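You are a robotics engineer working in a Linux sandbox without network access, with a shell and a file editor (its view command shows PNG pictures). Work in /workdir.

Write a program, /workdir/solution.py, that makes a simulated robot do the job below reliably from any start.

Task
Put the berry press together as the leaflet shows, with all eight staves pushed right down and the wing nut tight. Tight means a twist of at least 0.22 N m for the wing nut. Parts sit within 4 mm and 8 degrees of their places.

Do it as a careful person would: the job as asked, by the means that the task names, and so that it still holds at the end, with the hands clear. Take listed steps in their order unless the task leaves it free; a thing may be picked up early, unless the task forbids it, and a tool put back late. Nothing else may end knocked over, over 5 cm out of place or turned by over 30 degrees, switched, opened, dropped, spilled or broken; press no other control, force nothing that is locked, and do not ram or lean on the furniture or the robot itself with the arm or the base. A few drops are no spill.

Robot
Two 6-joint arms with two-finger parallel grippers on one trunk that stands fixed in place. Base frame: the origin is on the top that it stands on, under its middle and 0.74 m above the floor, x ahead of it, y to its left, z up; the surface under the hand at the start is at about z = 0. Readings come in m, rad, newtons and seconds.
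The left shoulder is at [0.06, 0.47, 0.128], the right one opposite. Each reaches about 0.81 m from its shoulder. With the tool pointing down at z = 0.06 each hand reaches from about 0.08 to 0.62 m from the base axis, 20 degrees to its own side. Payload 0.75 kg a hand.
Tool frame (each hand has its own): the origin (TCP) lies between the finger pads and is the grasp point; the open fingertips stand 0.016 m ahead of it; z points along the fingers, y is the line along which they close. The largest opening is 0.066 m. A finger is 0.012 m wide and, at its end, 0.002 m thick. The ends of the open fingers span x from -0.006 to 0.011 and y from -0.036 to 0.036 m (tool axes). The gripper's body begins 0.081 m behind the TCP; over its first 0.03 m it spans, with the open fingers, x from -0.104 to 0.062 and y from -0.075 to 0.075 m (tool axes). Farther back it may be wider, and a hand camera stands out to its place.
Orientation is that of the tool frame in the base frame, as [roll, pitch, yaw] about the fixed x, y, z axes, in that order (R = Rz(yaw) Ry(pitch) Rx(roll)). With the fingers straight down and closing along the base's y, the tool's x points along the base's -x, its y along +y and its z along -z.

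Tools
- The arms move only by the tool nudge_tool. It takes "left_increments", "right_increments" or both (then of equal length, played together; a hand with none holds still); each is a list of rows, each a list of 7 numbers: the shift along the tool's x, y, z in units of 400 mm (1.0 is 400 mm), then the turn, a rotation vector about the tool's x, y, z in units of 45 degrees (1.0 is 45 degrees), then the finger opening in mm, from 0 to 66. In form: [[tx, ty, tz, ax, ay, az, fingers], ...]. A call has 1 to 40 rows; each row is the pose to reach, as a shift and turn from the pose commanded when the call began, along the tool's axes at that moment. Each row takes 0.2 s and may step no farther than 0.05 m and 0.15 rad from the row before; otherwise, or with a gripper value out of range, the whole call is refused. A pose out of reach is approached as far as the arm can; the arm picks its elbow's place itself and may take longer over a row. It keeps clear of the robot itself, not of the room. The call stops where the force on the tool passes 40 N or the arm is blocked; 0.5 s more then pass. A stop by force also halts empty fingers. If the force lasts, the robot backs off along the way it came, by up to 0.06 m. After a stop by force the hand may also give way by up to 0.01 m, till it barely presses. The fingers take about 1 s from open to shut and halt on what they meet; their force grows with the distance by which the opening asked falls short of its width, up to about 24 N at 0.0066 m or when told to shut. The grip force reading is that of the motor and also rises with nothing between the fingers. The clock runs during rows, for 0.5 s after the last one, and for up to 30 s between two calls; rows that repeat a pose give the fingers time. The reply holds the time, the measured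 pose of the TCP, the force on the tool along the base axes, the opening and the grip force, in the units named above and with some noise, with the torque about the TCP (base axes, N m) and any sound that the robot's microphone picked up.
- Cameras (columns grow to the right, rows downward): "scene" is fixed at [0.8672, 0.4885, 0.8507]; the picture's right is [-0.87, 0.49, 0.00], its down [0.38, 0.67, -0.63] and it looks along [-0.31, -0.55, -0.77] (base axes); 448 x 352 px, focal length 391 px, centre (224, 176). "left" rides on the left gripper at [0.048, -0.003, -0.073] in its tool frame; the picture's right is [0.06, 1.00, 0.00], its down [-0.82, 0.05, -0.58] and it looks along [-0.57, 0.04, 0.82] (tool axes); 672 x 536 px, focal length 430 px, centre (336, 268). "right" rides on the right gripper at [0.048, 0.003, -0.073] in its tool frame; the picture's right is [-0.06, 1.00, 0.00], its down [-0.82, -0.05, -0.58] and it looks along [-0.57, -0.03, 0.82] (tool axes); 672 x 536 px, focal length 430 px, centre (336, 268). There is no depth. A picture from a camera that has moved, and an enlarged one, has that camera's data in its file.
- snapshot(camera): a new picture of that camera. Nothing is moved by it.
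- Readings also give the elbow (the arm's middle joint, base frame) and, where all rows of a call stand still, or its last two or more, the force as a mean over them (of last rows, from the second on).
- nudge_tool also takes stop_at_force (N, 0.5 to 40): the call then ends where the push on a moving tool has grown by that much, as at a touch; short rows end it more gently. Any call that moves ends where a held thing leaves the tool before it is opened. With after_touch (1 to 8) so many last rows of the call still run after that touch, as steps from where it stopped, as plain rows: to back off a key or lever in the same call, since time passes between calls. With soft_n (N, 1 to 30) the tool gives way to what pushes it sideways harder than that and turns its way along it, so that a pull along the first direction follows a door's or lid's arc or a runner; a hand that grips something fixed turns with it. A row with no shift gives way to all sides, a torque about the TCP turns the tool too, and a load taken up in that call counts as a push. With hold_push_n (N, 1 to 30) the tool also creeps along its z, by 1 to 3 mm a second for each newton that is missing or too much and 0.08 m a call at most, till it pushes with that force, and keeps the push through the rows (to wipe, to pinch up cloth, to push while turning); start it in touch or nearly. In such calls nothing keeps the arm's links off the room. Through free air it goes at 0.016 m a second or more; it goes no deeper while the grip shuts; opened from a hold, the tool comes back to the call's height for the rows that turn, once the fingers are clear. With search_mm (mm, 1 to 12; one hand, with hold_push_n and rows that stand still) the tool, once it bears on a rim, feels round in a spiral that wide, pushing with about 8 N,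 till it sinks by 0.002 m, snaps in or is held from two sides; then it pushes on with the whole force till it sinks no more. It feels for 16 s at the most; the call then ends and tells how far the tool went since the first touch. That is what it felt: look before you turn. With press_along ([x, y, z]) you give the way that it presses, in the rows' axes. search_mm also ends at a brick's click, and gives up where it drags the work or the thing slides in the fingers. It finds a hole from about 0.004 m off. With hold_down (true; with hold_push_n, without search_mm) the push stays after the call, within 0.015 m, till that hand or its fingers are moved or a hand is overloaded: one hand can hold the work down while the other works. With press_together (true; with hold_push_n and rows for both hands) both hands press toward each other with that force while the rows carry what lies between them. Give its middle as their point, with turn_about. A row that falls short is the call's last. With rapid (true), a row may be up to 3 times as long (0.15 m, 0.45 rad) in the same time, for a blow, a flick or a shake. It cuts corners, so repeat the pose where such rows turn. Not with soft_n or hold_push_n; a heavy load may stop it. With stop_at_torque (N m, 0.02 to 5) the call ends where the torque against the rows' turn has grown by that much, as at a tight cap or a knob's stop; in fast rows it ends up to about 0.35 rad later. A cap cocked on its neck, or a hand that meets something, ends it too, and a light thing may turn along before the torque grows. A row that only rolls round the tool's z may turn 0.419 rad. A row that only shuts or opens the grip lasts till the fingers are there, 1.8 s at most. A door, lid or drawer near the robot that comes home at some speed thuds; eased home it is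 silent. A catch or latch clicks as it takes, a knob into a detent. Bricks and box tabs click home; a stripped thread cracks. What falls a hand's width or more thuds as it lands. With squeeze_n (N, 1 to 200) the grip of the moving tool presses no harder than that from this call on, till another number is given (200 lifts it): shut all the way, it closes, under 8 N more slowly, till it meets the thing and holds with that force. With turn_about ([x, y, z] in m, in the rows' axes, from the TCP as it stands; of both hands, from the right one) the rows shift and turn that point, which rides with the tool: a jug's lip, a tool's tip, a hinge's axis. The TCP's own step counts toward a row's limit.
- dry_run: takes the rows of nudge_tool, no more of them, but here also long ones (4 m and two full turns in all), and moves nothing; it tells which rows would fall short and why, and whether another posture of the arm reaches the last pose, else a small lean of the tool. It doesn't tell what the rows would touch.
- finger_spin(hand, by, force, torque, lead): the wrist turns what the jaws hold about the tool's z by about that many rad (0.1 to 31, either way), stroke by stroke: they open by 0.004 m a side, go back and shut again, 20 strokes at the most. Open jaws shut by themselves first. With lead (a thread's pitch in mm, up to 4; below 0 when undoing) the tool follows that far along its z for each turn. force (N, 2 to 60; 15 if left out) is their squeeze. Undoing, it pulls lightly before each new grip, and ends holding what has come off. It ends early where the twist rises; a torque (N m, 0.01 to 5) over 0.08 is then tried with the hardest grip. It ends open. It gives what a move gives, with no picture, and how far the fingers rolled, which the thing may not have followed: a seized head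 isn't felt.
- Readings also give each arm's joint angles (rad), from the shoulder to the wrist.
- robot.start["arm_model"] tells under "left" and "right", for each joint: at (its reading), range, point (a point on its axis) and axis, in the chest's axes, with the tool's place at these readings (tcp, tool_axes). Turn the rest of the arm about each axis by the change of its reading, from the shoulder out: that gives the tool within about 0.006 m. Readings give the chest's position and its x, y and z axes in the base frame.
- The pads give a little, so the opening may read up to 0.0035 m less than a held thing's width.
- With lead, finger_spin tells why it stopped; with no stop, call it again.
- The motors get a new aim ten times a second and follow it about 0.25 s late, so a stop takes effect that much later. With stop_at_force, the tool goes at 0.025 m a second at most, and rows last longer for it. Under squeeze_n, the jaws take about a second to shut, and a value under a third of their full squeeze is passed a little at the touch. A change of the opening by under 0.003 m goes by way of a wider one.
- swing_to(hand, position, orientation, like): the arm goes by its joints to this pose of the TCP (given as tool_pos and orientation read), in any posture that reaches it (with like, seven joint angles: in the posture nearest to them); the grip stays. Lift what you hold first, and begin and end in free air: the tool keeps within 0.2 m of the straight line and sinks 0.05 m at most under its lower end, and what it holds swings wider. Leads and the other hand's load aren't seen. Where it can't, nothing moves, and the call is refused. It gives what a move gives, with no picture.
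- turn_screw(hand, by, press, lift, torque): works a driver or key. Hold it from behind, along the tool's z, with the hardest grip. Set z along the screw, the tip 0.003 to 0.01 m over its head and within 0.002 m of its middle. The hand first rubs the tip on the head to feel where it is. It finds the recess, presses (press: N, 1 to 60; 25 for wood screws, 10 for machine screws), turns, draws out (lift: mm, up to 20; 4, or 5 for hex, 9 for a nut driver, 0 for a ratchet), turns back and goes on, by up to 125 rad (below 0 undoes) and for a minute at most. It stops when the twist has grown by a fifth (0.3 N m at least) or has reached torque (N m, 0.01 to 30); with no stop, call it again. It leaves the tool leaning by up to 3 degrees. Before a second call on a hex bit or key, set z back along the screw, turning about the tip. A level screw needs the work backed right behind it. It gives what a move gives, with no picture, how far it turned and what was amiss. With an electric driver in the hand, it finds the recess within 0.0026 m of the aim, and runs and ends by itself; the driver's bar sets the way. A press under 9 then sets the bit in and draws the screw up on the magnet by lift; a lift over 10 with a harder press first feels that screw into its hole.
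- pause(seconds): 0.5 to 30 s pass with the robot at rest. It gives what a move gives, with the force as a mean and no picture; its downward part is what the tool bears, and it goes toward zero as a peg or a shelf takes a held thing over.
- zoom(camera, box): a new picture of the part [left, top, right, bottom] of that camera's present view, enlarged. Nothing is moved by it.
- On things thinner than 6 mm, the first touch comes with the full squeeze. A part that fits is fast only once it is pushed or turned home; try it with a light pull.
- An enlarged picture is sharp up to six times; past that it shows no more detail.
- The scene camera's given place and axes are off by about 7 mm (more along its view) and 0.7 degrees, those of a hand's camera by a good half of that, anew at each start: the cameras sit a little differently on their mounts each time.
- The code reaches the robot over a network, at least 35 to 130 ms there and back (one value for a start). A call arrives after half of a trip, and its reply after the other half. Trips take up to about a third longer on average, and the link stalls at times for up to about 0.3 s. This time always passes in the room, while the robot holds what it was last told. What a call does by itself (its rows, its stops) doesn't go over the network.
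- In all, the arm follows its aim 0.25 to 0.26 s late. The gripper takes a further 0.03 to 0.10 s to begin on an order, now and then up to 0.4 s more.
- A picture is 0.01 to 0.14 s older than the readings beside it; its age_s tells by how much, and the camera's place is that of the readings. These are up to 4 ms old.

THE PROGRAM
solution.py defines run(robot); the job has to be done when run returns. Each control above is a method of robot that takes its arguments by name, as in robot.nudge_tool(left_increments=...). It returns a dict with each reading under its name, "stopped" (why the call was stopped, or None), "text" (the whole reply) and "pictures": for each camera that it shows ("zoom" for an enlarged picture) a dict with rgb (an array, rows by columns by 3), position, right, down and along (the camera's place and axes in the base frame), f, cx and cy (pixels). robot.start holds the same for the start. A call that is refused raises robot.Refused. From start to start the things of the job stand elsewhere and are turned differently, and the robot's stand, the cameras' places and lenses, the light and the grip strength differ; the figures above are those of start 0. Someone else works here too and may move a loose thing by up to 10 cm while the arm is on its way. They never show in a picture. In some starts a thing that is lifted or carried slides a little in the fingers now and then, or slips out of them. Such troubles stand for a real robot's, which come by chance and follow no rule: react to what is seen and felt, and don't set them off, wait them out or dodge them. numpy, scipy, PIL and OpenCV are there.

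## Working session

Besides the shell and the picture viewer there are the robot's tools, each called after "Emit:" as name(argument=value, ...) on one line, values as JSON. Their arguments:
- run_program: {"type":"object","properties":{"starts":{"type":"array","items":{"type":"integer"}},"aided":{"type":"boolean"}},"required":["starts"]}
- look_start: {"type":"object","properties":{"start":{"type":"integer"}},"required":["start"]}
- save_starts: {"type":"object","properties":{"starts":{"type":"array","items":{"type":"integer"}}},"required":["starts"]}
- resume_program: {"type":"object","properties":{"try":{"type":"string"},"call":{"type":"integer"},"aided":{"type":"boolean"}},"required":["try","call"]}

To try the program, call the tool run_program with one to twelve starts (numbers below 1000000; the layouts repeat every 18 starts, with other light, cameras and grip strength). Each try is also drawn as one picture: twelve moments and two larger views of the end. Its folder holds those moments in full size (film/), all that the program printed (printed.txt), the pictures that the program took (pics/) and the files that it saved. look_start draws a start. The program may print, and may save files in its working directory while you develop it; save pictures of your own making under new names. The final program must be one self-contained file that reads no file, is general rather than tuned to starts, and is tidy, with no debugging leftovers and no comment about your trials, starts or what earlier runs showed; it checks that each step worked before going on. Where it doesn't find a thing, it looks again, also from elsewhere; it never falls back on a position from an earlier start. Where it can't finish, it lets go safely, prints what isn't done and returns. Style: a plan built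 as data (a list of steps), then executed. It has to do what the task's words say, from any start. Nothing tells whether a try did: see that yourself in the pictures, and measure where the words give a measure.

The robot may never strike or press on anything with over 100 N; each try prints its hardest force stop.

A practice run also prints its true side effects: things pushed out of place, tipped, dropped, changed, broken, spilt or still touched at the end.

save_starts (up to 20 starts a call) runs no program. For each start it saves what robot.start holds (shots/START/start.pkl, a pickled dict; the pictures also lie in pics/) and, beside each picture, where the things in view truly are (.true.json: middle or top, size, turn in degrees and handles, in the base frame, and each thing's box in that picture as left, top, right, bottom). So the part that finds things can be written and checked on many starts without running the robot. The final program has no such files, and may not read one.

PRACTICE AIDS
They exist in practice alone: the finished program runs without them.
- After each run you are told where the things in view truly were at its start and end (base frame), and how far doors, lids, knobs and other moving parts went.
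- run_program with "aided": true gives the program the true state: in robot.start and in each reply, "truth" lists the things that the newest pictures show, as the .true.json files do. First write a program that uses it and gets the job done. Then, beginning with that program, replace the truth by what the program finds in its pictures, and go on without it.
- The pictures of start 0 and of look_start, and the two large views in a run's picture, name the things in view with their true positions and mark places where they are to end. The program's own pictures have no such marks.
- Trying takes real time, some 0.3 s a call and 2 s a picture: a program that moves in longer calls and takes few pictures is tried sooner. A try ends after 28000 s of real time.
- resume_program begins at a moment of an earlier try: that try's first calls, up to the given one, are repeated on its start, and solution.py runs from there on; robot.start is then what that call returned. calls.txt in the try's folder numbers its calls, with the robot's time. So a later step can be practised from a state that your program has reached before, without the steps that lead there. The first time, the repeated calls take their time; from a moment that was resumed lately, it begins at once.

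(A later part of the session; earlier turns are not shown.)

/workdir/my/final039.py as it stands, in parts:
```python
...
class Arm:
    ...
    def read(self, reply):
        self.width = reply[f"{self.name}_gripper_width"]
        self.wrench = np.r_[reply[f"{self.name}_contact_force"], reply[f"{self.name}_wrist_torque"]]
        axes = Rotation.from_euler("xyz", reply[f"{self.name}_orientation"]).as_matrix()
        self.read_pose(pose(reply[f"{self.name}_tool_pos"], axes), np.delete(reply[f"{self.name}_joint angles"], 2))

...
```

Emit:
run_program(starts=[100,115,116,117,118,119,120,121,122,123,124,125])

```text
start 100: the program ran to its end; ended at 1063 s after 534 calls; force stops 0; side effects: none; picture: runs/039_start100/film.png
truly, at the start (base frame, m): press pan middle [0.388, -0.071, 0.1], turned 6.0 degrees; stave cage middle [0.375, -0.245, 0.044], turned 4.0 degrees; oak stave middle [0.473, 0.107, 0.02], turned 5.0 degrees; oak stave middle [0.471, 0.169, 0.02], turned 5.0 degrees; oak stave middle [0.47, 0.231, 0.02], turned 5.0 degrees; oak stave middle [0.469, 0.293, 0.02], turned 5.0 degrees; oak stave middle [0.353, 0.105, 0.02], turned 5.0 degrees; oak stave middle [0.351, 0.167, 0.02], turned 5.0 degrees; oak stave middle [0.35, 0.229, 0.02], turned 5.0 degrees; oak stave middle [0.349, 0.291, 0.02], turned 5.0 degrees; drain tube middle [0.323, -0.368, 0.039], turned -164.0 degrees; pressing plate middle [0.571, -0.422, 0.031], turned -175.0 degrees; pressing block middle [0.352, -0.476, 0.018], turned 135.0 degrees; pressing block middle [0.587, -0.215, 0.022], turned -43.0 degrees; thrust collar middle [0.604, -0.125, 0.019], turned 24.0 degrees; wing nut middle [0.566, 0.199, 0.028], turned 91.0 degrees
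truly, at the end (base frame, m): press pan middle [0.377, -0.234, 0.1], turned 14.0 degrees; stave cage middle [0.374, -0.222, 0.074], turned 14.0 degrees; oak stave middle [0.401, -0.179, 0.084], turned -121.0 degrees; oak stave middle [0.331, -0.196, 0.084], turned -31.0 degrees; oak stave middle [0.417, -0.248, 0.084], turned -32.0 degrees; oak stave middle [0.424, -0.21, 0.084], turned -166.0 degrees; oak stave middle [0.362, -0.173, 0.084], turned -76.0 degrees; oak stave middle [0.325, -0.235, 0.084], turned -166.0 degrees; oak stave middle [0.386, -0.271, 0.084], turned -76.0 degrees; drain tube middle [0.374, -0.222, 0.069], turned -151.0 degrees; pressing plate middle [0.374, -0.223, 0.111], turned -147.0 degrees; pressing block middle [0.373, -0.223, 0.136], turned -165.0 degrees; pressing block middle [0.374, -0.222, 0.152], turned -76.0 degrees; thrust collar middle [0.375, -0.223, 0.165], turned 37.0 degrees; wing nut middle [0.374, -0.223, 0.184], turned 176.0 degrees; berry press leaflet middle [0.162, -0.157, 0.133], turned 88.0 degrees
find the parts: a stave had been taken for a pressing block
bring the pan within reach: the cage is not where it was
The press is together and the wing nut is tight.

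start 115: the program ran to its end; ended at 1065 s after 489 calls; force stops 0; side effects: none; picture: runs/039_start115/film.png
truly, at the start (base frame, m): press pan middle [0.519, 0.066, 0.1], turned 169.0 degrees; stave cage middle [0.438, -0.19, 0.044], turned 178.0 degrees; oak stave middle [0.518, 0.214, 0.02], turned 148.0 degrees; oak stave middle [0.518, 0.276, 0.02], turned 148.0 degrees; oak stave middle [0.519, 0.338, 0.02], turned 148.0 degrees; oak stave middle [0.52, 0.4, 0.02], turned 148.0 degrees; oak stave middle [0.398, 0.215, 0.02], turned 148.0 degrees; oak stave middle [0.398, 0.277, 0.02], turned 148.0 degrees; oak stave middle [0.399, 0.339, 0.02], turned 148.0 degrees; oak stave middle [0.4, 0.401, 0.02], turned 148.0 degrees; drain tube middle [0.308, -0.189, 0.025], turned -1.0 degrees; pressing plate middle [0.508, -0.379, 0.025], turned 105.0 degrees; pressing block middle [0.635, -0.245, 0.022], turned 125.0 degrees; pressing block middle [0.574, -0.163, 0.022], turned 169.0 degrees; thrust collar middle [0.655, -0.001, 0.019], turned 43.0 degrees; wing nut middle [0.614, 0.303, 0.028], turned 89.0 degrees
truly, at the end (base frame, m): press pan middle [0.461, -0.217, 0.1], turned 180.0 degrees; stave cage middle [0.461, -0.228, 0.074], turned -180.0 degrees; oak stave middle [0.511, -0.228, 0.084], turned 180.0 degrees; oak stave middle [0.461, -0.177, 0.084], turned -90.0 degrees; oak stave middle [0.41, -0.228, 0.084], turned -180.0 degrees; oak stave middle [0.461, -0.278, 0.084], turned 90.0 degrees; oak stave middle [0.496, -0.192, 0.084], turned -135.0 degrees; oak stave middle [0.425, -0.192, 0.084], turned 135.0 degrees; oak stave middle [0.425, -0.264, 0.084], turned -135.0 degrees; oak stave middle [0.496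, -0.263, 0.084], turned 135.0 degrees; drain tube middle [0.461, -0.228, 0.069], turned -15.0 degrees; pressing plate middle [0.461, -0.228, 0.111], turned 104.0 degrees; pressing block middle [0.461, -0.228, 0.152], turned 89.0 degrees; pressing block middle [0.46, -0.228, 0.136], turned 179.0 degrees; thrust collar middle [0.46, -0.228, 0.165], turned 29.0 degrees; wing nut middle [0.461, -0.229, 0.184], turned 166.0 degrees
The press is together and the wing nut is tight.

start 116: the program ran to its end; ended at 1085 s after 509 calls; force stops 0; side effects: none; picture: runs/039_start116/film.png
truly, at the start (base frame, m): press pan middle [0.475, 0.075, 0.1], turned -73.0 degrees; stave cage middle [0.439, -0.154, 0.044], turned 90.0 degrees; oak stave middle [0.52, 0.206, 0.02], turned -7.0 degrees; oak stave middle [0.52, 0.268, 0.02], turned -7.0 degrees; oak stave middle [0.52, 0.33, 0.02], turned -7.0 degrees; oak stave middle [0.521, 0.392, 0.02], turned -7.0 degrees; oak stave middle [0.4, 0.206, 0.02], turned -7.0 degrees; oak stave middle [0.4, 0.268, 0.02], turned -7.0 degrees; oak stave middle [0.4, 0.33, 0.02], turned -7.0 degrees; oak stave middle [0.401, 0.392, 0.02], turned -7.0 degrees; drain tube middle [0.473, -0.379, 0.025], turned 1.0 degrees; pressing plate middle [0.37, -0.354, 0.031], turned 17.0 degrees; pressing block middle [0.584, -0.343, 0.022], turned 154.0 degrees; pressing block middle [0.651, -0.036, 0.022], turned -166.0 degrees; thrust collar middle [0.598, 0.448, 0.019], turned -70.0 degrees; wing nut middle [0.615, 0.296, 0.028], turned 90.0 degrees
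truly, at the end (base frame, m): press pan middle [0.433, -0.221, 0.1], turned -68.0 degrees; stave cage middle [0.444, -0.216, 0.074], turned 111.0 degrees; oak stave middle [0.397, -0.196, 0.084], turned 157.0 degrees; oak stave middle [0.424, -0.262, 0.084], turned -114.0 degrees; oak stave middle [0.49, -0.236, 0.084], turned 156.0 degrees; oak stave middle [0.463, -0.169, 0.084], turned -114.0 degrees; oak stave middle [0.425, -0.169, 0.084], turned 111.0 degrees; oak stave middle [0.396, -0.235, 0.084], turned -158.0 degrees; oak stave middle [0.462, -0.263, 0.084], turned 111.0 degrees; oak stave middle [0.49, -0.198, 0.084], turned -159.0 degrees; pressing plate middle [0.445, -0.215, 0.111], turned 26.0 degrees; pressing block middle [0.443, -0.216, 0.136], turned 112.0 degrees; pressing block middle [0.443, -0.216, 0.152], turned 23.0 degrees; thrust collar middle [0.443, -0.215, 0.165], turned -150.0 degrees; wing nut middle [0.444, -0.216, 0.184], turned 170.0 degrees
fit stave 3: the fingers missed the stave, shutting to 0 mm
The press is together and the wing nut is tight.

start 117: the program ran to its end; ended at 1045 s after 480 calls; force stops 0; side effects: none; picture: runs/039_start117/film.png
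truly, at the start (base frame, m): press pan middle [0.436, -0.032, 0.1], turned -167.0 degrees; stave cage middle [0.298, -0.267, 0.038], turned -179.0 degrees; oak stave middle [0.511, 0.187, 0.02], turned 11.0 degrees; oak stave middle [0.51, 0.249, 0.02], turned 11.0 degrees; oak stave middle [0.509, 0.311, 0.02], turned 11.0 degrees; oak stave middle [0.508, 0.373, 0.02], turned 11.0 degrees; oak stave middle [0.391, 0.185, 0.02], turned 11.0 degrees; oak stave middle [0.39, 0.247, 0.02], turned 11.0 degrees; oak stave middle [0.389, 0.309, 0.02], turned 11.0 degrees; oak stave middle [0.388, 0.371, 0.02], turned 11.0 degrees; drain tube middle [0.65, -0.254, 0.039], turned -105.0 degrees; pressing plate middle [0.659, -0.16, 0.031], turned 100.0 degrees; pressing block middle [0.419, -0.407, 0.014], turned 21.0 degrees; pressing block middle [0.667, -0.007, 0.022], turned -152.0 degrees; thrust collar middle [0.573, -0.051, 0.019], turned 44.0 degrees; wing nut middle [0.604, 0.278, 0.028], turned 91.0 degrees
truly, at the end (base frame, m): press pan middle [0.462, -0.222, 0.1], turned -151.0 degrees; stave cage middle [0.467, -0.231, 0.074], turned -150.0 degrees; oak stave middle [0.511, -0.206, 0.084], turned -150.0 degrees; oak stave middle [0.442, -0.187, 0.084], turned 120.0 degrees; oak stave middle [0.424, -0.256, 0.084], turned -150.0 degrees; oak stave middle [0.493, -0.275, 0.084], turned 120.0 degrees; oak stave middle [0.481, -0.183, 0.084], turned -106.0 degrees; oak stave middle [0.419, -0.218, 0.084], turned 165.0 degrees; oak stave middle [0.455, -0.28, 0.084], turned -105.0 degrees; oak stave middle [0.516, -0.244, 0.084], turned 165.0 degrees; drain tube middle [0.467, -0.232, 0.069], turned -167.0 degrees; pressing plate middle [0.467, -0.231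, 0.111], turned 84.0 degrees; pressing block middle [0.467, -0.231, 0.136], turned 29.0 degrees; pressing block middle [0.467, -0.231, 0.152], turned -60.0 degrees; thrust collar middle [0.467, -0.231, 0.165], turned 30.0 degrees; wing nut middle [0.468, -0.232, 0.184], turned 167.0 degrees
The press is together and the wing nut is tight.

start 118: the program ran to its end; ended at 1005 s after 497 calls; force stops 0; side effects: none; picture: runs/039_start118/film.png
truly, at the start (base frame, m): press pan middle [0.388, -0.071, 0.1], turned 6.0 degrees; stave cage middle [0.375, -0.245, 0.044], turned 4.0 degrees; oak stave middle [0.473, 0.107, 0.02], turned 5.0 degrees; oak stave middle [0.471, 0.169, 0.02], turned 5.0 degrees; oak stave middle [0.47, 0.231, 0.02], turned 5.0 degrees; oak stave middle [0.469, 0.293, 0.02], turned 5.0 degrees; oak stave middle [0.353, 0.105, 0.02], turned 5.0 degrees; oak stave middle [0.351, 0.167, 0.02], turned 5.0 degrees; oak stave middle [0.35, 0.229, 0.02], turned 5.0 degrees; oak stave middle [0.349, 0.291, 0.02], turned 5.0 degrees; drain tube middle [0.323, -0.368, 0.039], turned -164.0 degrees; pressing plate middle [0.571, -0.422, 0.031], turned -175.0 degrees; pressing block middle [0.352, -0.476, 0.018], turned 135.0 degrees; pressing block middle [0.587, -0.215, 0.022], turned -43.0 degrees; thrust collar middle [0.604, -0.125, 0.019], turned 24.0 degrees; wing nut middle [0.566, 0.199, 0.028], turned 91.0 degrees
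truly, at the end (base frame, m): press pan middle [0.391, -0.233, 0.1], turned 10.0 degrees; stave cage middle [0.389, -0.221, 0.074], turned 9.0 degrees; oak stave middle [0.418, -0.179, 0.084], turned -126.0 degrees; oak stave middle [0.348, -0.191, 0.084], turned -35.0 degrees; oak stave middle [0.359, -0.262, 0.084], turned -125.0 degrees; oak stave middle [0.43, -0.25, 0.084], turned -36.0 degrees; oak stave middle [0.439, -0.212, 0.084], turned -170.0 degrees; oak stave middle [0.38, -0.171, 0.084], turned -81.0 degrees; oak stave middle [0.339, -0.229, 0.084], turned -171.0 degrees; oak stave middle [0.398, -0.27, 0.084], turned -81.0 degrees; pressing plate middle [0.389, -0.221, 0.111], turned -148.0 degrees; pressing block middle [0.388, -0.221, 0.136], turned -170.0 degrees; pressing block middle [0.389, -0.221, 0.152], turned -79.0 degrees; thrust collar middle [0.39, -0.221, 0.165], turned 34.0 degrees; wing nut middle [0.389, -0.222, 0.184], turned 177.0 degrees; berry press leaflet middle [0.162, -0.157, 0.133], turned 88.0 degrees
fit stave 2: the stave is not where it was
The press is together and the wing nut is tight.

start 119: the program ran to its end; ended at 1167 s after 531 calls; force stops 0; side effects: none; picture: runs/039_start119/film.png
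truly, at the start (base frame, m): press pan middle [0.508, 0.034, 0.1], turned -178.0 degrees; stave cage middle [0.591, -0.428, 0.041], turned 18.0 degrees; oak stave middle [0.575, 0.155, 0.02], turned -1.0 degrees; oak stave middle [0.575, 0.217, 0.02], turned -1.0 degrees; oak stave middle [0.575, 0.279, 0.02], turned -1.0 degrees; oak stave middle [0.575, 0.341, 0.02], turned -1.0 degrees; oak stave middle [0.455, 0.155, 0.02], turned -1.0 degrees; oak stave middle [0.455, 0.217, 0.02], turned -1.0 degrees; oak stave middle [0.455, 0.279, 0.02], turned -1.0 degrees; oak stave middle [0.455, 0.341, 0.02], turned -1.0 degrees; drain tube middle [0.463, -0.425, 0.025], turned 130.0 degrees; pressing plate middle [0.724, -0.2, 0.031], turned -32.0 degrees; pressing block middle [0.366, -0.298, 0.008], turned 82.0 degrees; pressing block middle [0.522, -0.131, 0.022], turned -117.0 degrees; thrust collar middle [0.753, 0.282, 0.005], turned 145.0 degrees; wing nut middle [0.67, 0.245, 0.028], turned 90.0 degrees
truly, at the end (base frame, m): press pan middle [0.474, -0.239, 0.1], turned -173.0 degrees; stave cage middle [0.475, -0.249, 0.074], turned 7.0 degrees; oak stave middle [0.506, -0.209, 0.084], turned -129.0 degrees; oak stave middle [0.435, -0.217, 0.084], turned -39.0 degrees; oak stave middle [0.443, -0.289, 0.084], turned -128.0 degrees; oak stave middle [0.514, -0.28, 0.084], turned -39.0 degrees; oak stave middle [0.524, -0.243, 0.084], turned -173.0 degrees; oak stave middle [0.469, -0.199, 0.084], turned -83.0 degrees; oak stave middle [0.424, -0.255, 0.084], turned -173.0 degrees; oak stave middle [0.48, -0.299, 0.084], turned -83.0 degrees; drain tube middle [0.474, -0.25, 0.069], turned 155.0 degrees; pressing plate middle [0.475, -0.249, 0.111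], turned 78.0 degrees; pressing block middle [0.474, -0.25, 0.136], turned -173.0 degrees; pressing block middle [0.475, -0.249, 0.152], turned -83.0 degrees; thrust collar middle [0.475, -0.249, 0.165], turned 91.0 degrees; wing nut middle [0.475, -0.25, 0.184], turned 158.0 degrees
fit the thrust collar: the thrust collar lies otherwise than it seemed
The press is together and the wing nut is tight.

start 120: the program ran to its end; ended at 1091 s after 505 calls; force stops 0; side effects: none; picture: runs/039_start120/film.png
truly, at the start (base frame, m): press pan middle [0.474, -0.033, 0.1], turned -20.0 degrees; stave cage middle [0.455, -0.251, 0.044], turned 91.0 degrees; oak stave middle [0.529, 0.11, 0.02], turned 1.0 degrees; oak stave middle [0.528, 0.172, 0.02], turned 1.0 degrees; oak stave middle [0.526, 0.234, 0.02], turned 1.0 degrees; oak stave middle [0.525, 0.296, 0.02], turned 1.0 degrees; oak stave middle [0.409, 0.108, 0.02], turned 1.0 degrees; oak stave middle [0.408, 0.17, 0.02], turned 1.0 degrees; oak stave middle [0.407, 0.232, 0.02], turned 1.0 degrees; oak stave middle [0.405, 0.294, 0.02], turned 1.0 degrees; drain tube middle [0.522, -0.447, 0.039], turned 54.0 degrees; pressing plate middle [0.415, -0.49, 0.025], turned -23.0 degrees; pressing block middle [0.569, -0.267, 0.022], turned -119.0 degrees; pressing block middle [0.683, -0.291, 0.022], turned -148.0 degrees; thrust collar middle [0.639, -0.147, 0.019], turned 150.0 degrees; wing nut middle [0.622, 0.202, 0.028], turned 91.0 degrees
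truly, at the end (base frame, m): press pan middle [0.463, -0.246, 0.1], turned -6.0 degrees; stave cage middle [0.465, -0.233, 0.074], turned 173.0 degrees; oak stave middle [0.425, -0.265, 0.084], turned -142.0 degrees; oak stave middle [0.496, -0.274, 0.084], turned 128.0 degrees; oak stave middle [0.505, -0.202, 0.084], turned -142.0 degrees; oak stave middle [0.434, -0.193, 0.084], turned 128.0 degrees; oak stave middle [0.415, -0.227, 0.084], turned 173.0 degrees; oak stave middle [0.459, -0.284, 0.084], turned -97.0 degrees; oak stave middle [0.515, -0.24, 0.084], turned 173.0 degrees; oak stave middle [0.471, -0.183, 0.084], turned -97.0 degrees; drain tube middle [0.466, -0.234, 0.069], turned 78.0 degrees; pressing plate middle [0.465, -0.234, 0.111], turned 107.0 degrees; pressing block middle [0.464, -0.234, 0.136], turned 173.0 degrees; pressing block middle [0.464, -0.234, 0.152], turned -98.0 degrees; thrust collar middle [0.465, -0.234, 0.165], turned 130.0 degrees; wing nut middle [0.465, -0.234, 0.184], turned 147.0 degrees
The press is together and the wing nut is tight.

start 121: the program ran to its end; ended at 1197 s after 571 calls; force stops 0; side effects: none; picture: runs/039_start121/film.png
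truly, at the start (base frame, m): press pan middle [0.591, 0.042, 0.1], turned 82.0 degrees; stave cage middle [0.357, -0.301, 0.038], turned -95.0 degrees; oak stave middle [0.566, 0.186, 0.02], turned -176.0 degrees; oak stave middle [0.566, 0.248, 0.02], turned -176.0 degrees; oak stave middle [0.566, 0.31, 0.02], turned -176.0 degrees; oak stave middle [0.565, 0.372, 0.02], turned -176.0 degrees; oak stave middle [0.446, 0.185, 0.02], turned -176.0 degrees; oak stave middle [0.446, 0.247, 0.02], turned -176.0 degrees; oak stave middle [0.446, 0.309, 0.02], turned -176.0 degrees; oak stave middle [0.445, 0.371, 0.02], turned -176.0 degrees; drain tube middle [0.67, -0.217, 0.039], turned 164.0 degrees; pressing plate middle [0.542, -0.401, 0.026], turned -7.0 degrees; pressing block middle [0.65, -0.333, 0.022], turned -105.0 degrees; pressing block middle [0.455, -0.105, 0.022], turned -41.0 degrees; thrust collar middle [0.716, 0.254, 0.019], turned 69.0 degrees; wing nut middle [0.661, 0.276, 0.028], turned 90.0 degrees
truly, at the end (base frame, m): press pan middle [0.483, -0.257, 0.1], turned 86.0 degrees; stave cage middle [0.471, -0.255, 0.074], turned -94.0 degrees; oak stave middle [0.433, -0.288, 0.084], turned -139.0 degrees; oak stave middle [0.504, -0.292, 0.084], turned -49.0 degrees; oak stave middle [0.509, -0.222, 0.084], turned -139.0 degrees; oak stave middle [0.475, -0.204, 0.084], turned -94.0 degrees; oak stave middle [0.421, -0.251, 0.084], turned 176.0 degrees; oak stave middle [0.468, -0.305, 0.084], turned -94.0 degrees; oak stave middle [0.521, -0.259, 0.084], turned -4.0 degrees; pressing plate middle [0.472, -0.255, 0.111], turned -33.0 degrees; pressing block middle [0.472, -0.255, 0.152], turned 176.0 degrees; pressing block middle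 [0.471, -0.255, 0.136], turned -94.0 degrees; thrust collar middle [0.472, -0.255, 0.165], turned 6.0 degrees; wing nut middle [0.471, -0.256, 0.184], turned 162.0 degrees; berry press leaflet middle [0.246, 0.156, 0.133], turned 95.0 degrees
bring the pan within reach: the cage is not where it was
fit stave 4: the stave has swung round in the fingers
fit the pressing plate: the pressing plate slipped out of the fingers
fit the thrust collar: the left arm finds no free way
fit the wing nut: the left arm finds no free way
The press is together and the wing nut is tight.

start 122: the program ran to its end; ended at 1145 s after 520 calls; force stops 0; side effects: none; picture: runs/039_start122/film.png
truly, at the start (base frame, m): press pan middle [0.545, 0.054, 0.1], turned -88.0 degrees; stave cage middle [0.449, -0.166, 0.044], turned 89.0 degrees; oak stave middle [0.533, 0.193, 0.02], turned -178.0 degrees; oak stave middle [0.533, 0.255, 0.02], turned -178.0 degrees; oak stave middle [0.534, 0.317, 0.02], turned -178.0 degrees; oak stave middle [0.535, 0.379, 0.02], turned -178.0 degrees; oak stave middle [0.413, 0.194, 0.02], turned -178.0 degrees; oak stave middle [0.413, 0.256, 0.02], turned -178.0 degrees; oak stave middle [0.414, 0.318, 0.02], turned -178.0 degrees; oak stave middle [0.415, 0.38, 0.02], turned -178.0 degrees; drain tube middle [0.365, -0.038, 0.039], turned -176.0 degrees; pressing plate middle [0.376, -0.387, 0.027], turned 28.0 degrees; pressing block middle [0.562, -0.207, 0.022], turned 111.0 degrees; pressing block middle [0.643, -0.232, 0.022], turned -98.0 degrees; thrust collar middle [0.678, 0.041, 0.019], turned -41.0 degrees; wing nut middle [0.607, 0.279, 0.028], turned -102.0 degrees
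truly, at the end (base frame, m): press pan middle [0.438, -0.233, 0.1], turned -86.0 degrees; stave cage middle [0.449, -0.232, 0.074], turned 94.0 degrees; oak stave middle [0.41, -0.199, 0.084], turned 139.0 degrees; oak stave middle [0.415, -0.27, 0.084], turned -131.0 degrees; oak stave middle [0.486, -0.265, 0.084], turned 139.0 degrees; oak stave middle [0.481, -0.194, 0.084], turned -131.0 degrees; oak stave middle [0.445, -0.182, 0.084], turned -86.0 degrees; oak stave middle [0.398, -0.236, 0.084], turned -176.0 degrees; oak stave middle [0.499, -0.229, 0.084], turned -176.0 degrees; drain tube middle [0.449, -0.232, 0.069], turned 142.0 degrees; pressing plate middle [0.45, -0.231, 0.111], turned -41.0 degrees; pressing block middle [0.449, -0.232, 0.136], turned 94.0 degrees; pressing block middle [0.449, -0.232, 0.152], turned -177.0 degrees; thrust collar middle [0.449, -0.231, 0.165], turned -85.0 degrees; wing nut middle [0.45, -0.232, 0.184], turned -12.0 degrees
The press is together and the wing nut is tight.

start 123: the program ran to its end; ended at 1146 s after 534 calls; force stops 0; side effects: none; picture: runs/039_start123/film.png
truly, at the start (base frame, m): press pan middle [0.554, -0.052, 0.1], turned -60.0 degrees; stave cage middle [0.447, -0.26, 0.044], turned 90.0 degrees; oak stave middle [0.527, 0.1, 0.02], turned 179.0 degrees; oak stave middle [0.526, 0.162, 0.02], turned 179.0 degrees; oak stave middle [0.526, 0.224, 0.02], turned 179.0 degrees; oak stave middle [0.526, 0.286, 0.02], turned 179.0 degrees; oak stave middle [0.407, 0.1, 0.02], turned 179.0 degrees; oak stave middle [0.406, 0.162, 0.02], turned 179.0 degrees; oak stave middle [0.406, 0.224, 0.02], turned 179.0 degrees; oak stave middle [0.406, 0.286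, 0.02], turned 179.0 degrees; drain tube middle [0.633, -0.33, 0.039], turned 165.0 degrees; pressing plate middle [0.618, -0.42, 0.031], turned -126.0 degrees; pressing block middle [0.587, -0.295, 0.022], turned 90.0 degrees; pressing block middle [0.677, -0.235, 0.022], turned -19.0 degrees; thrust collar middle [0.67, 0.116, 0.019], turned 167.0 degrees; wing nut middle [0.621, 0.19, 0.028], turned 90.0 degrees
truly, at the end (base frame, m): press pan middle [0.439, -0.246, 0.1], turned -58.0 degrees; stave cage middle [0.449, -0.239, 0.074], turned -59.0 degrees; oak stave middle [0.499, -0.25, 0.084], turned 166.0 degrees; oak stave middle [0.462, -0.19, 0.084], turned -104.0 degrees; oak stave middle [0.437, -0.288, 0.084], turned -104.0 degrees; oak stave middle [0.475, -0.282, 0.084], turned 121.0 degrees; oak stave middle [0.492, -0.212, 0.084], turned -149.0 degrees; oak stave middle [0.423, -0.195, 0.084], turned 121.0 degrees; oak stave middle [0.406, -0.265, 0.084], turned -149.0 degrees; pressing plate middle [0.449, -0.239, 0.111], turned -102.0 degrees; pressing block middle [0.448, -0.24, 0.136], turned 120.0 degrees; pressing block middle [0.449, -0.241, 0.152], turned 30.0 degrees; thrust collar middle [0.449, -0.239, 0.165], turned 121.0 degrees; wing nut middle [0.449, -0.239, 0.184], turned 174.0 degrees
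fit stave 8: the stave is not where it was
The press is together and the wing nut is tight.

start 124: the program ran to its end; ended at 1054 s after 498 calls; force stops 0; side effects: none; picture: runs/039_start124/film.png
truly, at the start (base frame, m): press pan middle [0.596, -0.038, 0.1], turned -88.0 degrees; stave cage middle [0.55, -0.489, 0.04], turned -25.0 degrees; oak stave middle [0.525, 0.105, 0.02], turned -179.0 degrees; oak stave middle [0.525, 0.167, 0.02], turned -179.0 degrees; oak stave middle [0.525, 0.229, 0.02], turned -179.0 degrees; oak stave middle [0.525, 0.291, 0.02], turned -179.0 degrees; oak stave middle [0.405, 0.105, 0.02], turned -179.0 degrees; oak stave middle [0.405, 0.167, 0.02], turned -179.0 degrees; oak stave middle [0.405, 0.229, 0.02], turned -179.0 degrees; oak stave middle [0.405, 0.291, 0.02], turned -179.0 degrees; drain tube middle [0.321, -0.318, 0.013], turned 92.0 degrees; pressing plate middle [0.385, -0.477, 0.027], turned -11.0 degrees; pressing block middle [0.639, -0.329, 0.022], turned -25.0 degrees; pressing block middle [0.417, -0.176, 0.022], turned -97.0 degrees; thrust collar middle [0.57, 0.358, 0.019], turned 115.0 degrees; wing nut middle [0.654, 0.197, 0.028], turned 112.0 degrees
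truly, at the end (base frame, m): press pan middle [0.457, -0.321, 0.1], turned -87.0 degrees; stave cage middle [0.468, -0.319, 0.074], turned 93.0 degrees; oak stave middle [0.471, -0.37, 0.084], turned 93.0 degrees; oak stave middle [0.519, -0.317, 0.084], turned -177.0 degrees; oak stave middle [0.465, -0.269, 0.084], turned 93.0 degrees; oak stave middle [0.418, -0.321, 0.084], turned -177.0 degrees; oak stave middle [0.506, -0.353, 0.084], turned 138.0 degrees; oak stave middle [0.502, -0.281, 0.084], turned -132.0 degrees; oak stave middle [0.431, -0.285, 0.084], turned 137.0 degrees; oak stave middle [0.435, -0.356, 0.084], turned -132.0 degrees; drain tube middle [0.468, -0.32, 0.069], turned 80.0 degrees; pressing plate middle [0.468, -0.319, 0.111], turned -3.0 degrees; pressing block middle [0.468, -0.319, 0.152], turned 4.0 degrees; pressing block middle [0.469, -0.319, 0.136], turned -88.0 degrees; thrust collar middle [0.468, -0.32, 0.165], turned 29.0 degrees; wing nut middle [0.468, -0.32, 0.184], turned 164.0 degrees
fit the pressing plate: the pressing plate is not where it was
The press is together and the wing nut is tight.

start 125: the program ran to its end; ended at 997 s after 467 calls; force stops 0; side effects: none; picture: runs/039_start125/film.png
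truly, at the start (base frame, m): press pan middle [0.636, 0.026, 0.1], turned -2.0 degrees; stave cage middle [0.475, -0.143, 0.044], turned -93.0 degrees; oak stave middle [0.525, 0.155, 0.02], turned -177.0 degrees; oak stave middle [0.525, 0.217, 0.02], turned -177.0 degrees; oak stave middle [0.525, 0.279, 0.02], turned -177.0 degrees; oak stave middle [0.525, 0.341, 0.02], turned -177.0 degrees; oak stave middle [0.405, 0.155, 0.02], turned -177.0 degrees; oak stave middle [0.405, 0.217, 0.02], turned -177.0 degrees; oak stave middle [0.405, 0.279, 0.02], turned -177.0 degrees; oak stave middle [0.405, 0.341, 0.02], turned -177.0 degrees; drain tube middle [0.443, -0.432, 0.025], turned 142.0 degrees; pressing plate middle [0.593, -0.346, 0.031], turned 66.0 degrees; pressing block middle [0.334, -0.288, 0.008], turned 87.0 degrees; pressing block middle [0.644, -0.119, 0.022], turned 59.0 degrees; thrust collar middle [0.459, -0.002, 0.019], turned 63.0 degrees; wing nut middle [0.62, 0.245, 0.028], turned 90.0 degrees
truly, at the end (base frame, m): press pan middle [0.422, -0.198, 0.1], turned 1.0 degrees; stave cage middle [0.421, -0.186, 0.074], turned -179.0 degrees; oak stave middle [0.455, -0.149, 0.084], turned -134.0 degrees; oak stave middle [0.384, -0.151, 0.084], turned 137.0 degrees; oak stave middle [0.457, -0.22, 0.084], turned 137.0 degrees; oak stave middle [0.471, -0.184, 0.084], turned -179.0 degrees; oak stave middle [0.419, -0.135, 0.084], turned -88.0 degrees; oak stave middle [0.37, -0.187, 0.084], turned -178.0 degrees; drain tube middle [0.421, -0.186, 0.069], turned 167.0 degrees; pressing plate middle [0.421, -0.185, 0.111], turned 96.0 degrees; pressing block middle [0.421, -0.185, 0.136], turned -179.0 degrees; pressing block middle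 [0.421, -0.185, 0.152], turned 91.0 degrees; thrust collar middle [0.421, -0.185, 0.165], turned 49.0 degrees; wing nut middle [0.421, -0.186, 0.184], turned 173.0 degrees
The press is together and the wing nut is tight.
```

```bash
cd /workdir && cmp solution.py my/final039.py && echo same && wc -l solution.py && python -c "import ast;ast.parse(open('solution.py').read());print('ok')" && grep -nE "open\(|imwrite|pickle|truth|np\.load|np\.save" solution.py; ls -d runs/039_*; ls runs/039_start121; for d in runs/039_*; do echo "== $d"; cat $d/printed.txt; done
```

```text
same
2894 solution.py
ok
1826:        def is_open(a, b, room):
1832:            if all(is_open(*corners[k:k + 2], room) for k in (0, 2, 1)):
runs/039_start100
runs/039_start115
runs/039_start116
runs/039_start117
runs/039_start118
runs/039_start119
runs/039_start120
runs/039_start121
runs/039_start122
runs/039_start123
runs/039_start124
runs/039_start125
calls.txt
film
film.png
pics
printed.txt
solution.py
== runs/039_start100
find the parts: a stave had been taken for a pressing block
bring the pan within reach: the cage is not where it was
The press is together and the wing nut is tight.
== runs/039_start115
The press is together and the wing nut is tight.
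== runs/039_start116
fit stave 3: the fingers missed the stave, shutting to 0 mm
The press is together and the wing nut is tight.
== runs/039_start117
The press is together and the wing nut is tight.
== runs/039_start118
fit stave 2: the stave is not where it was
The press is together and the wing nut is tight.
== runs/039_start119
fit the thrust collar: the thrust collar lies otherwise than it seemed
The press is together and the wing nut is tight.
== runs/039_start120
The press is together and the wing nut is tight.
== runs/039_start121
bring the pan within reach: the cage is not where it was
fit stave 4: the stave has swung round in the fingers
fit the pressing plate: the pressing plate slipped out of the fingers
fit the thrust collar: the left arm finds no free way
fit the wing nut: the left arm finds no free way
The press is together and the wing nut is tight.
== runs/039_start122
The press is together and the wing nut is tight.
== runs/039_start123
fit stave 8: the stave is not where it was
The press is together and the wing nut is tight.
== runs/039_start124
fit the pressing plate: the pressing plate is not where it was
The press is together and the wing nut is tight.
== runs/039_start125
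The press is together and the wing nut is tight.
```

View /workdir/runs/039_start121/film.png

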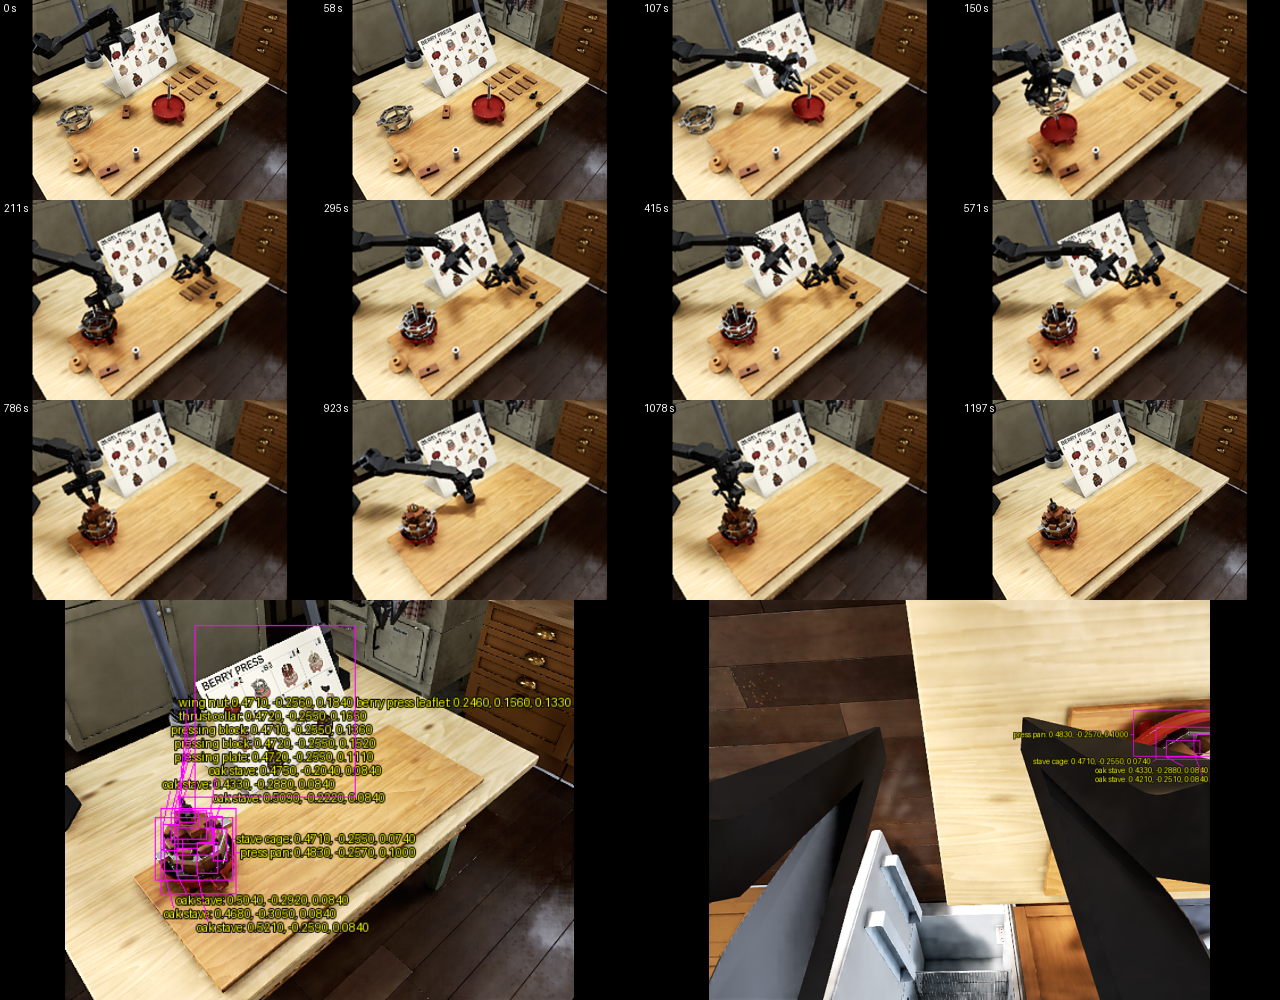

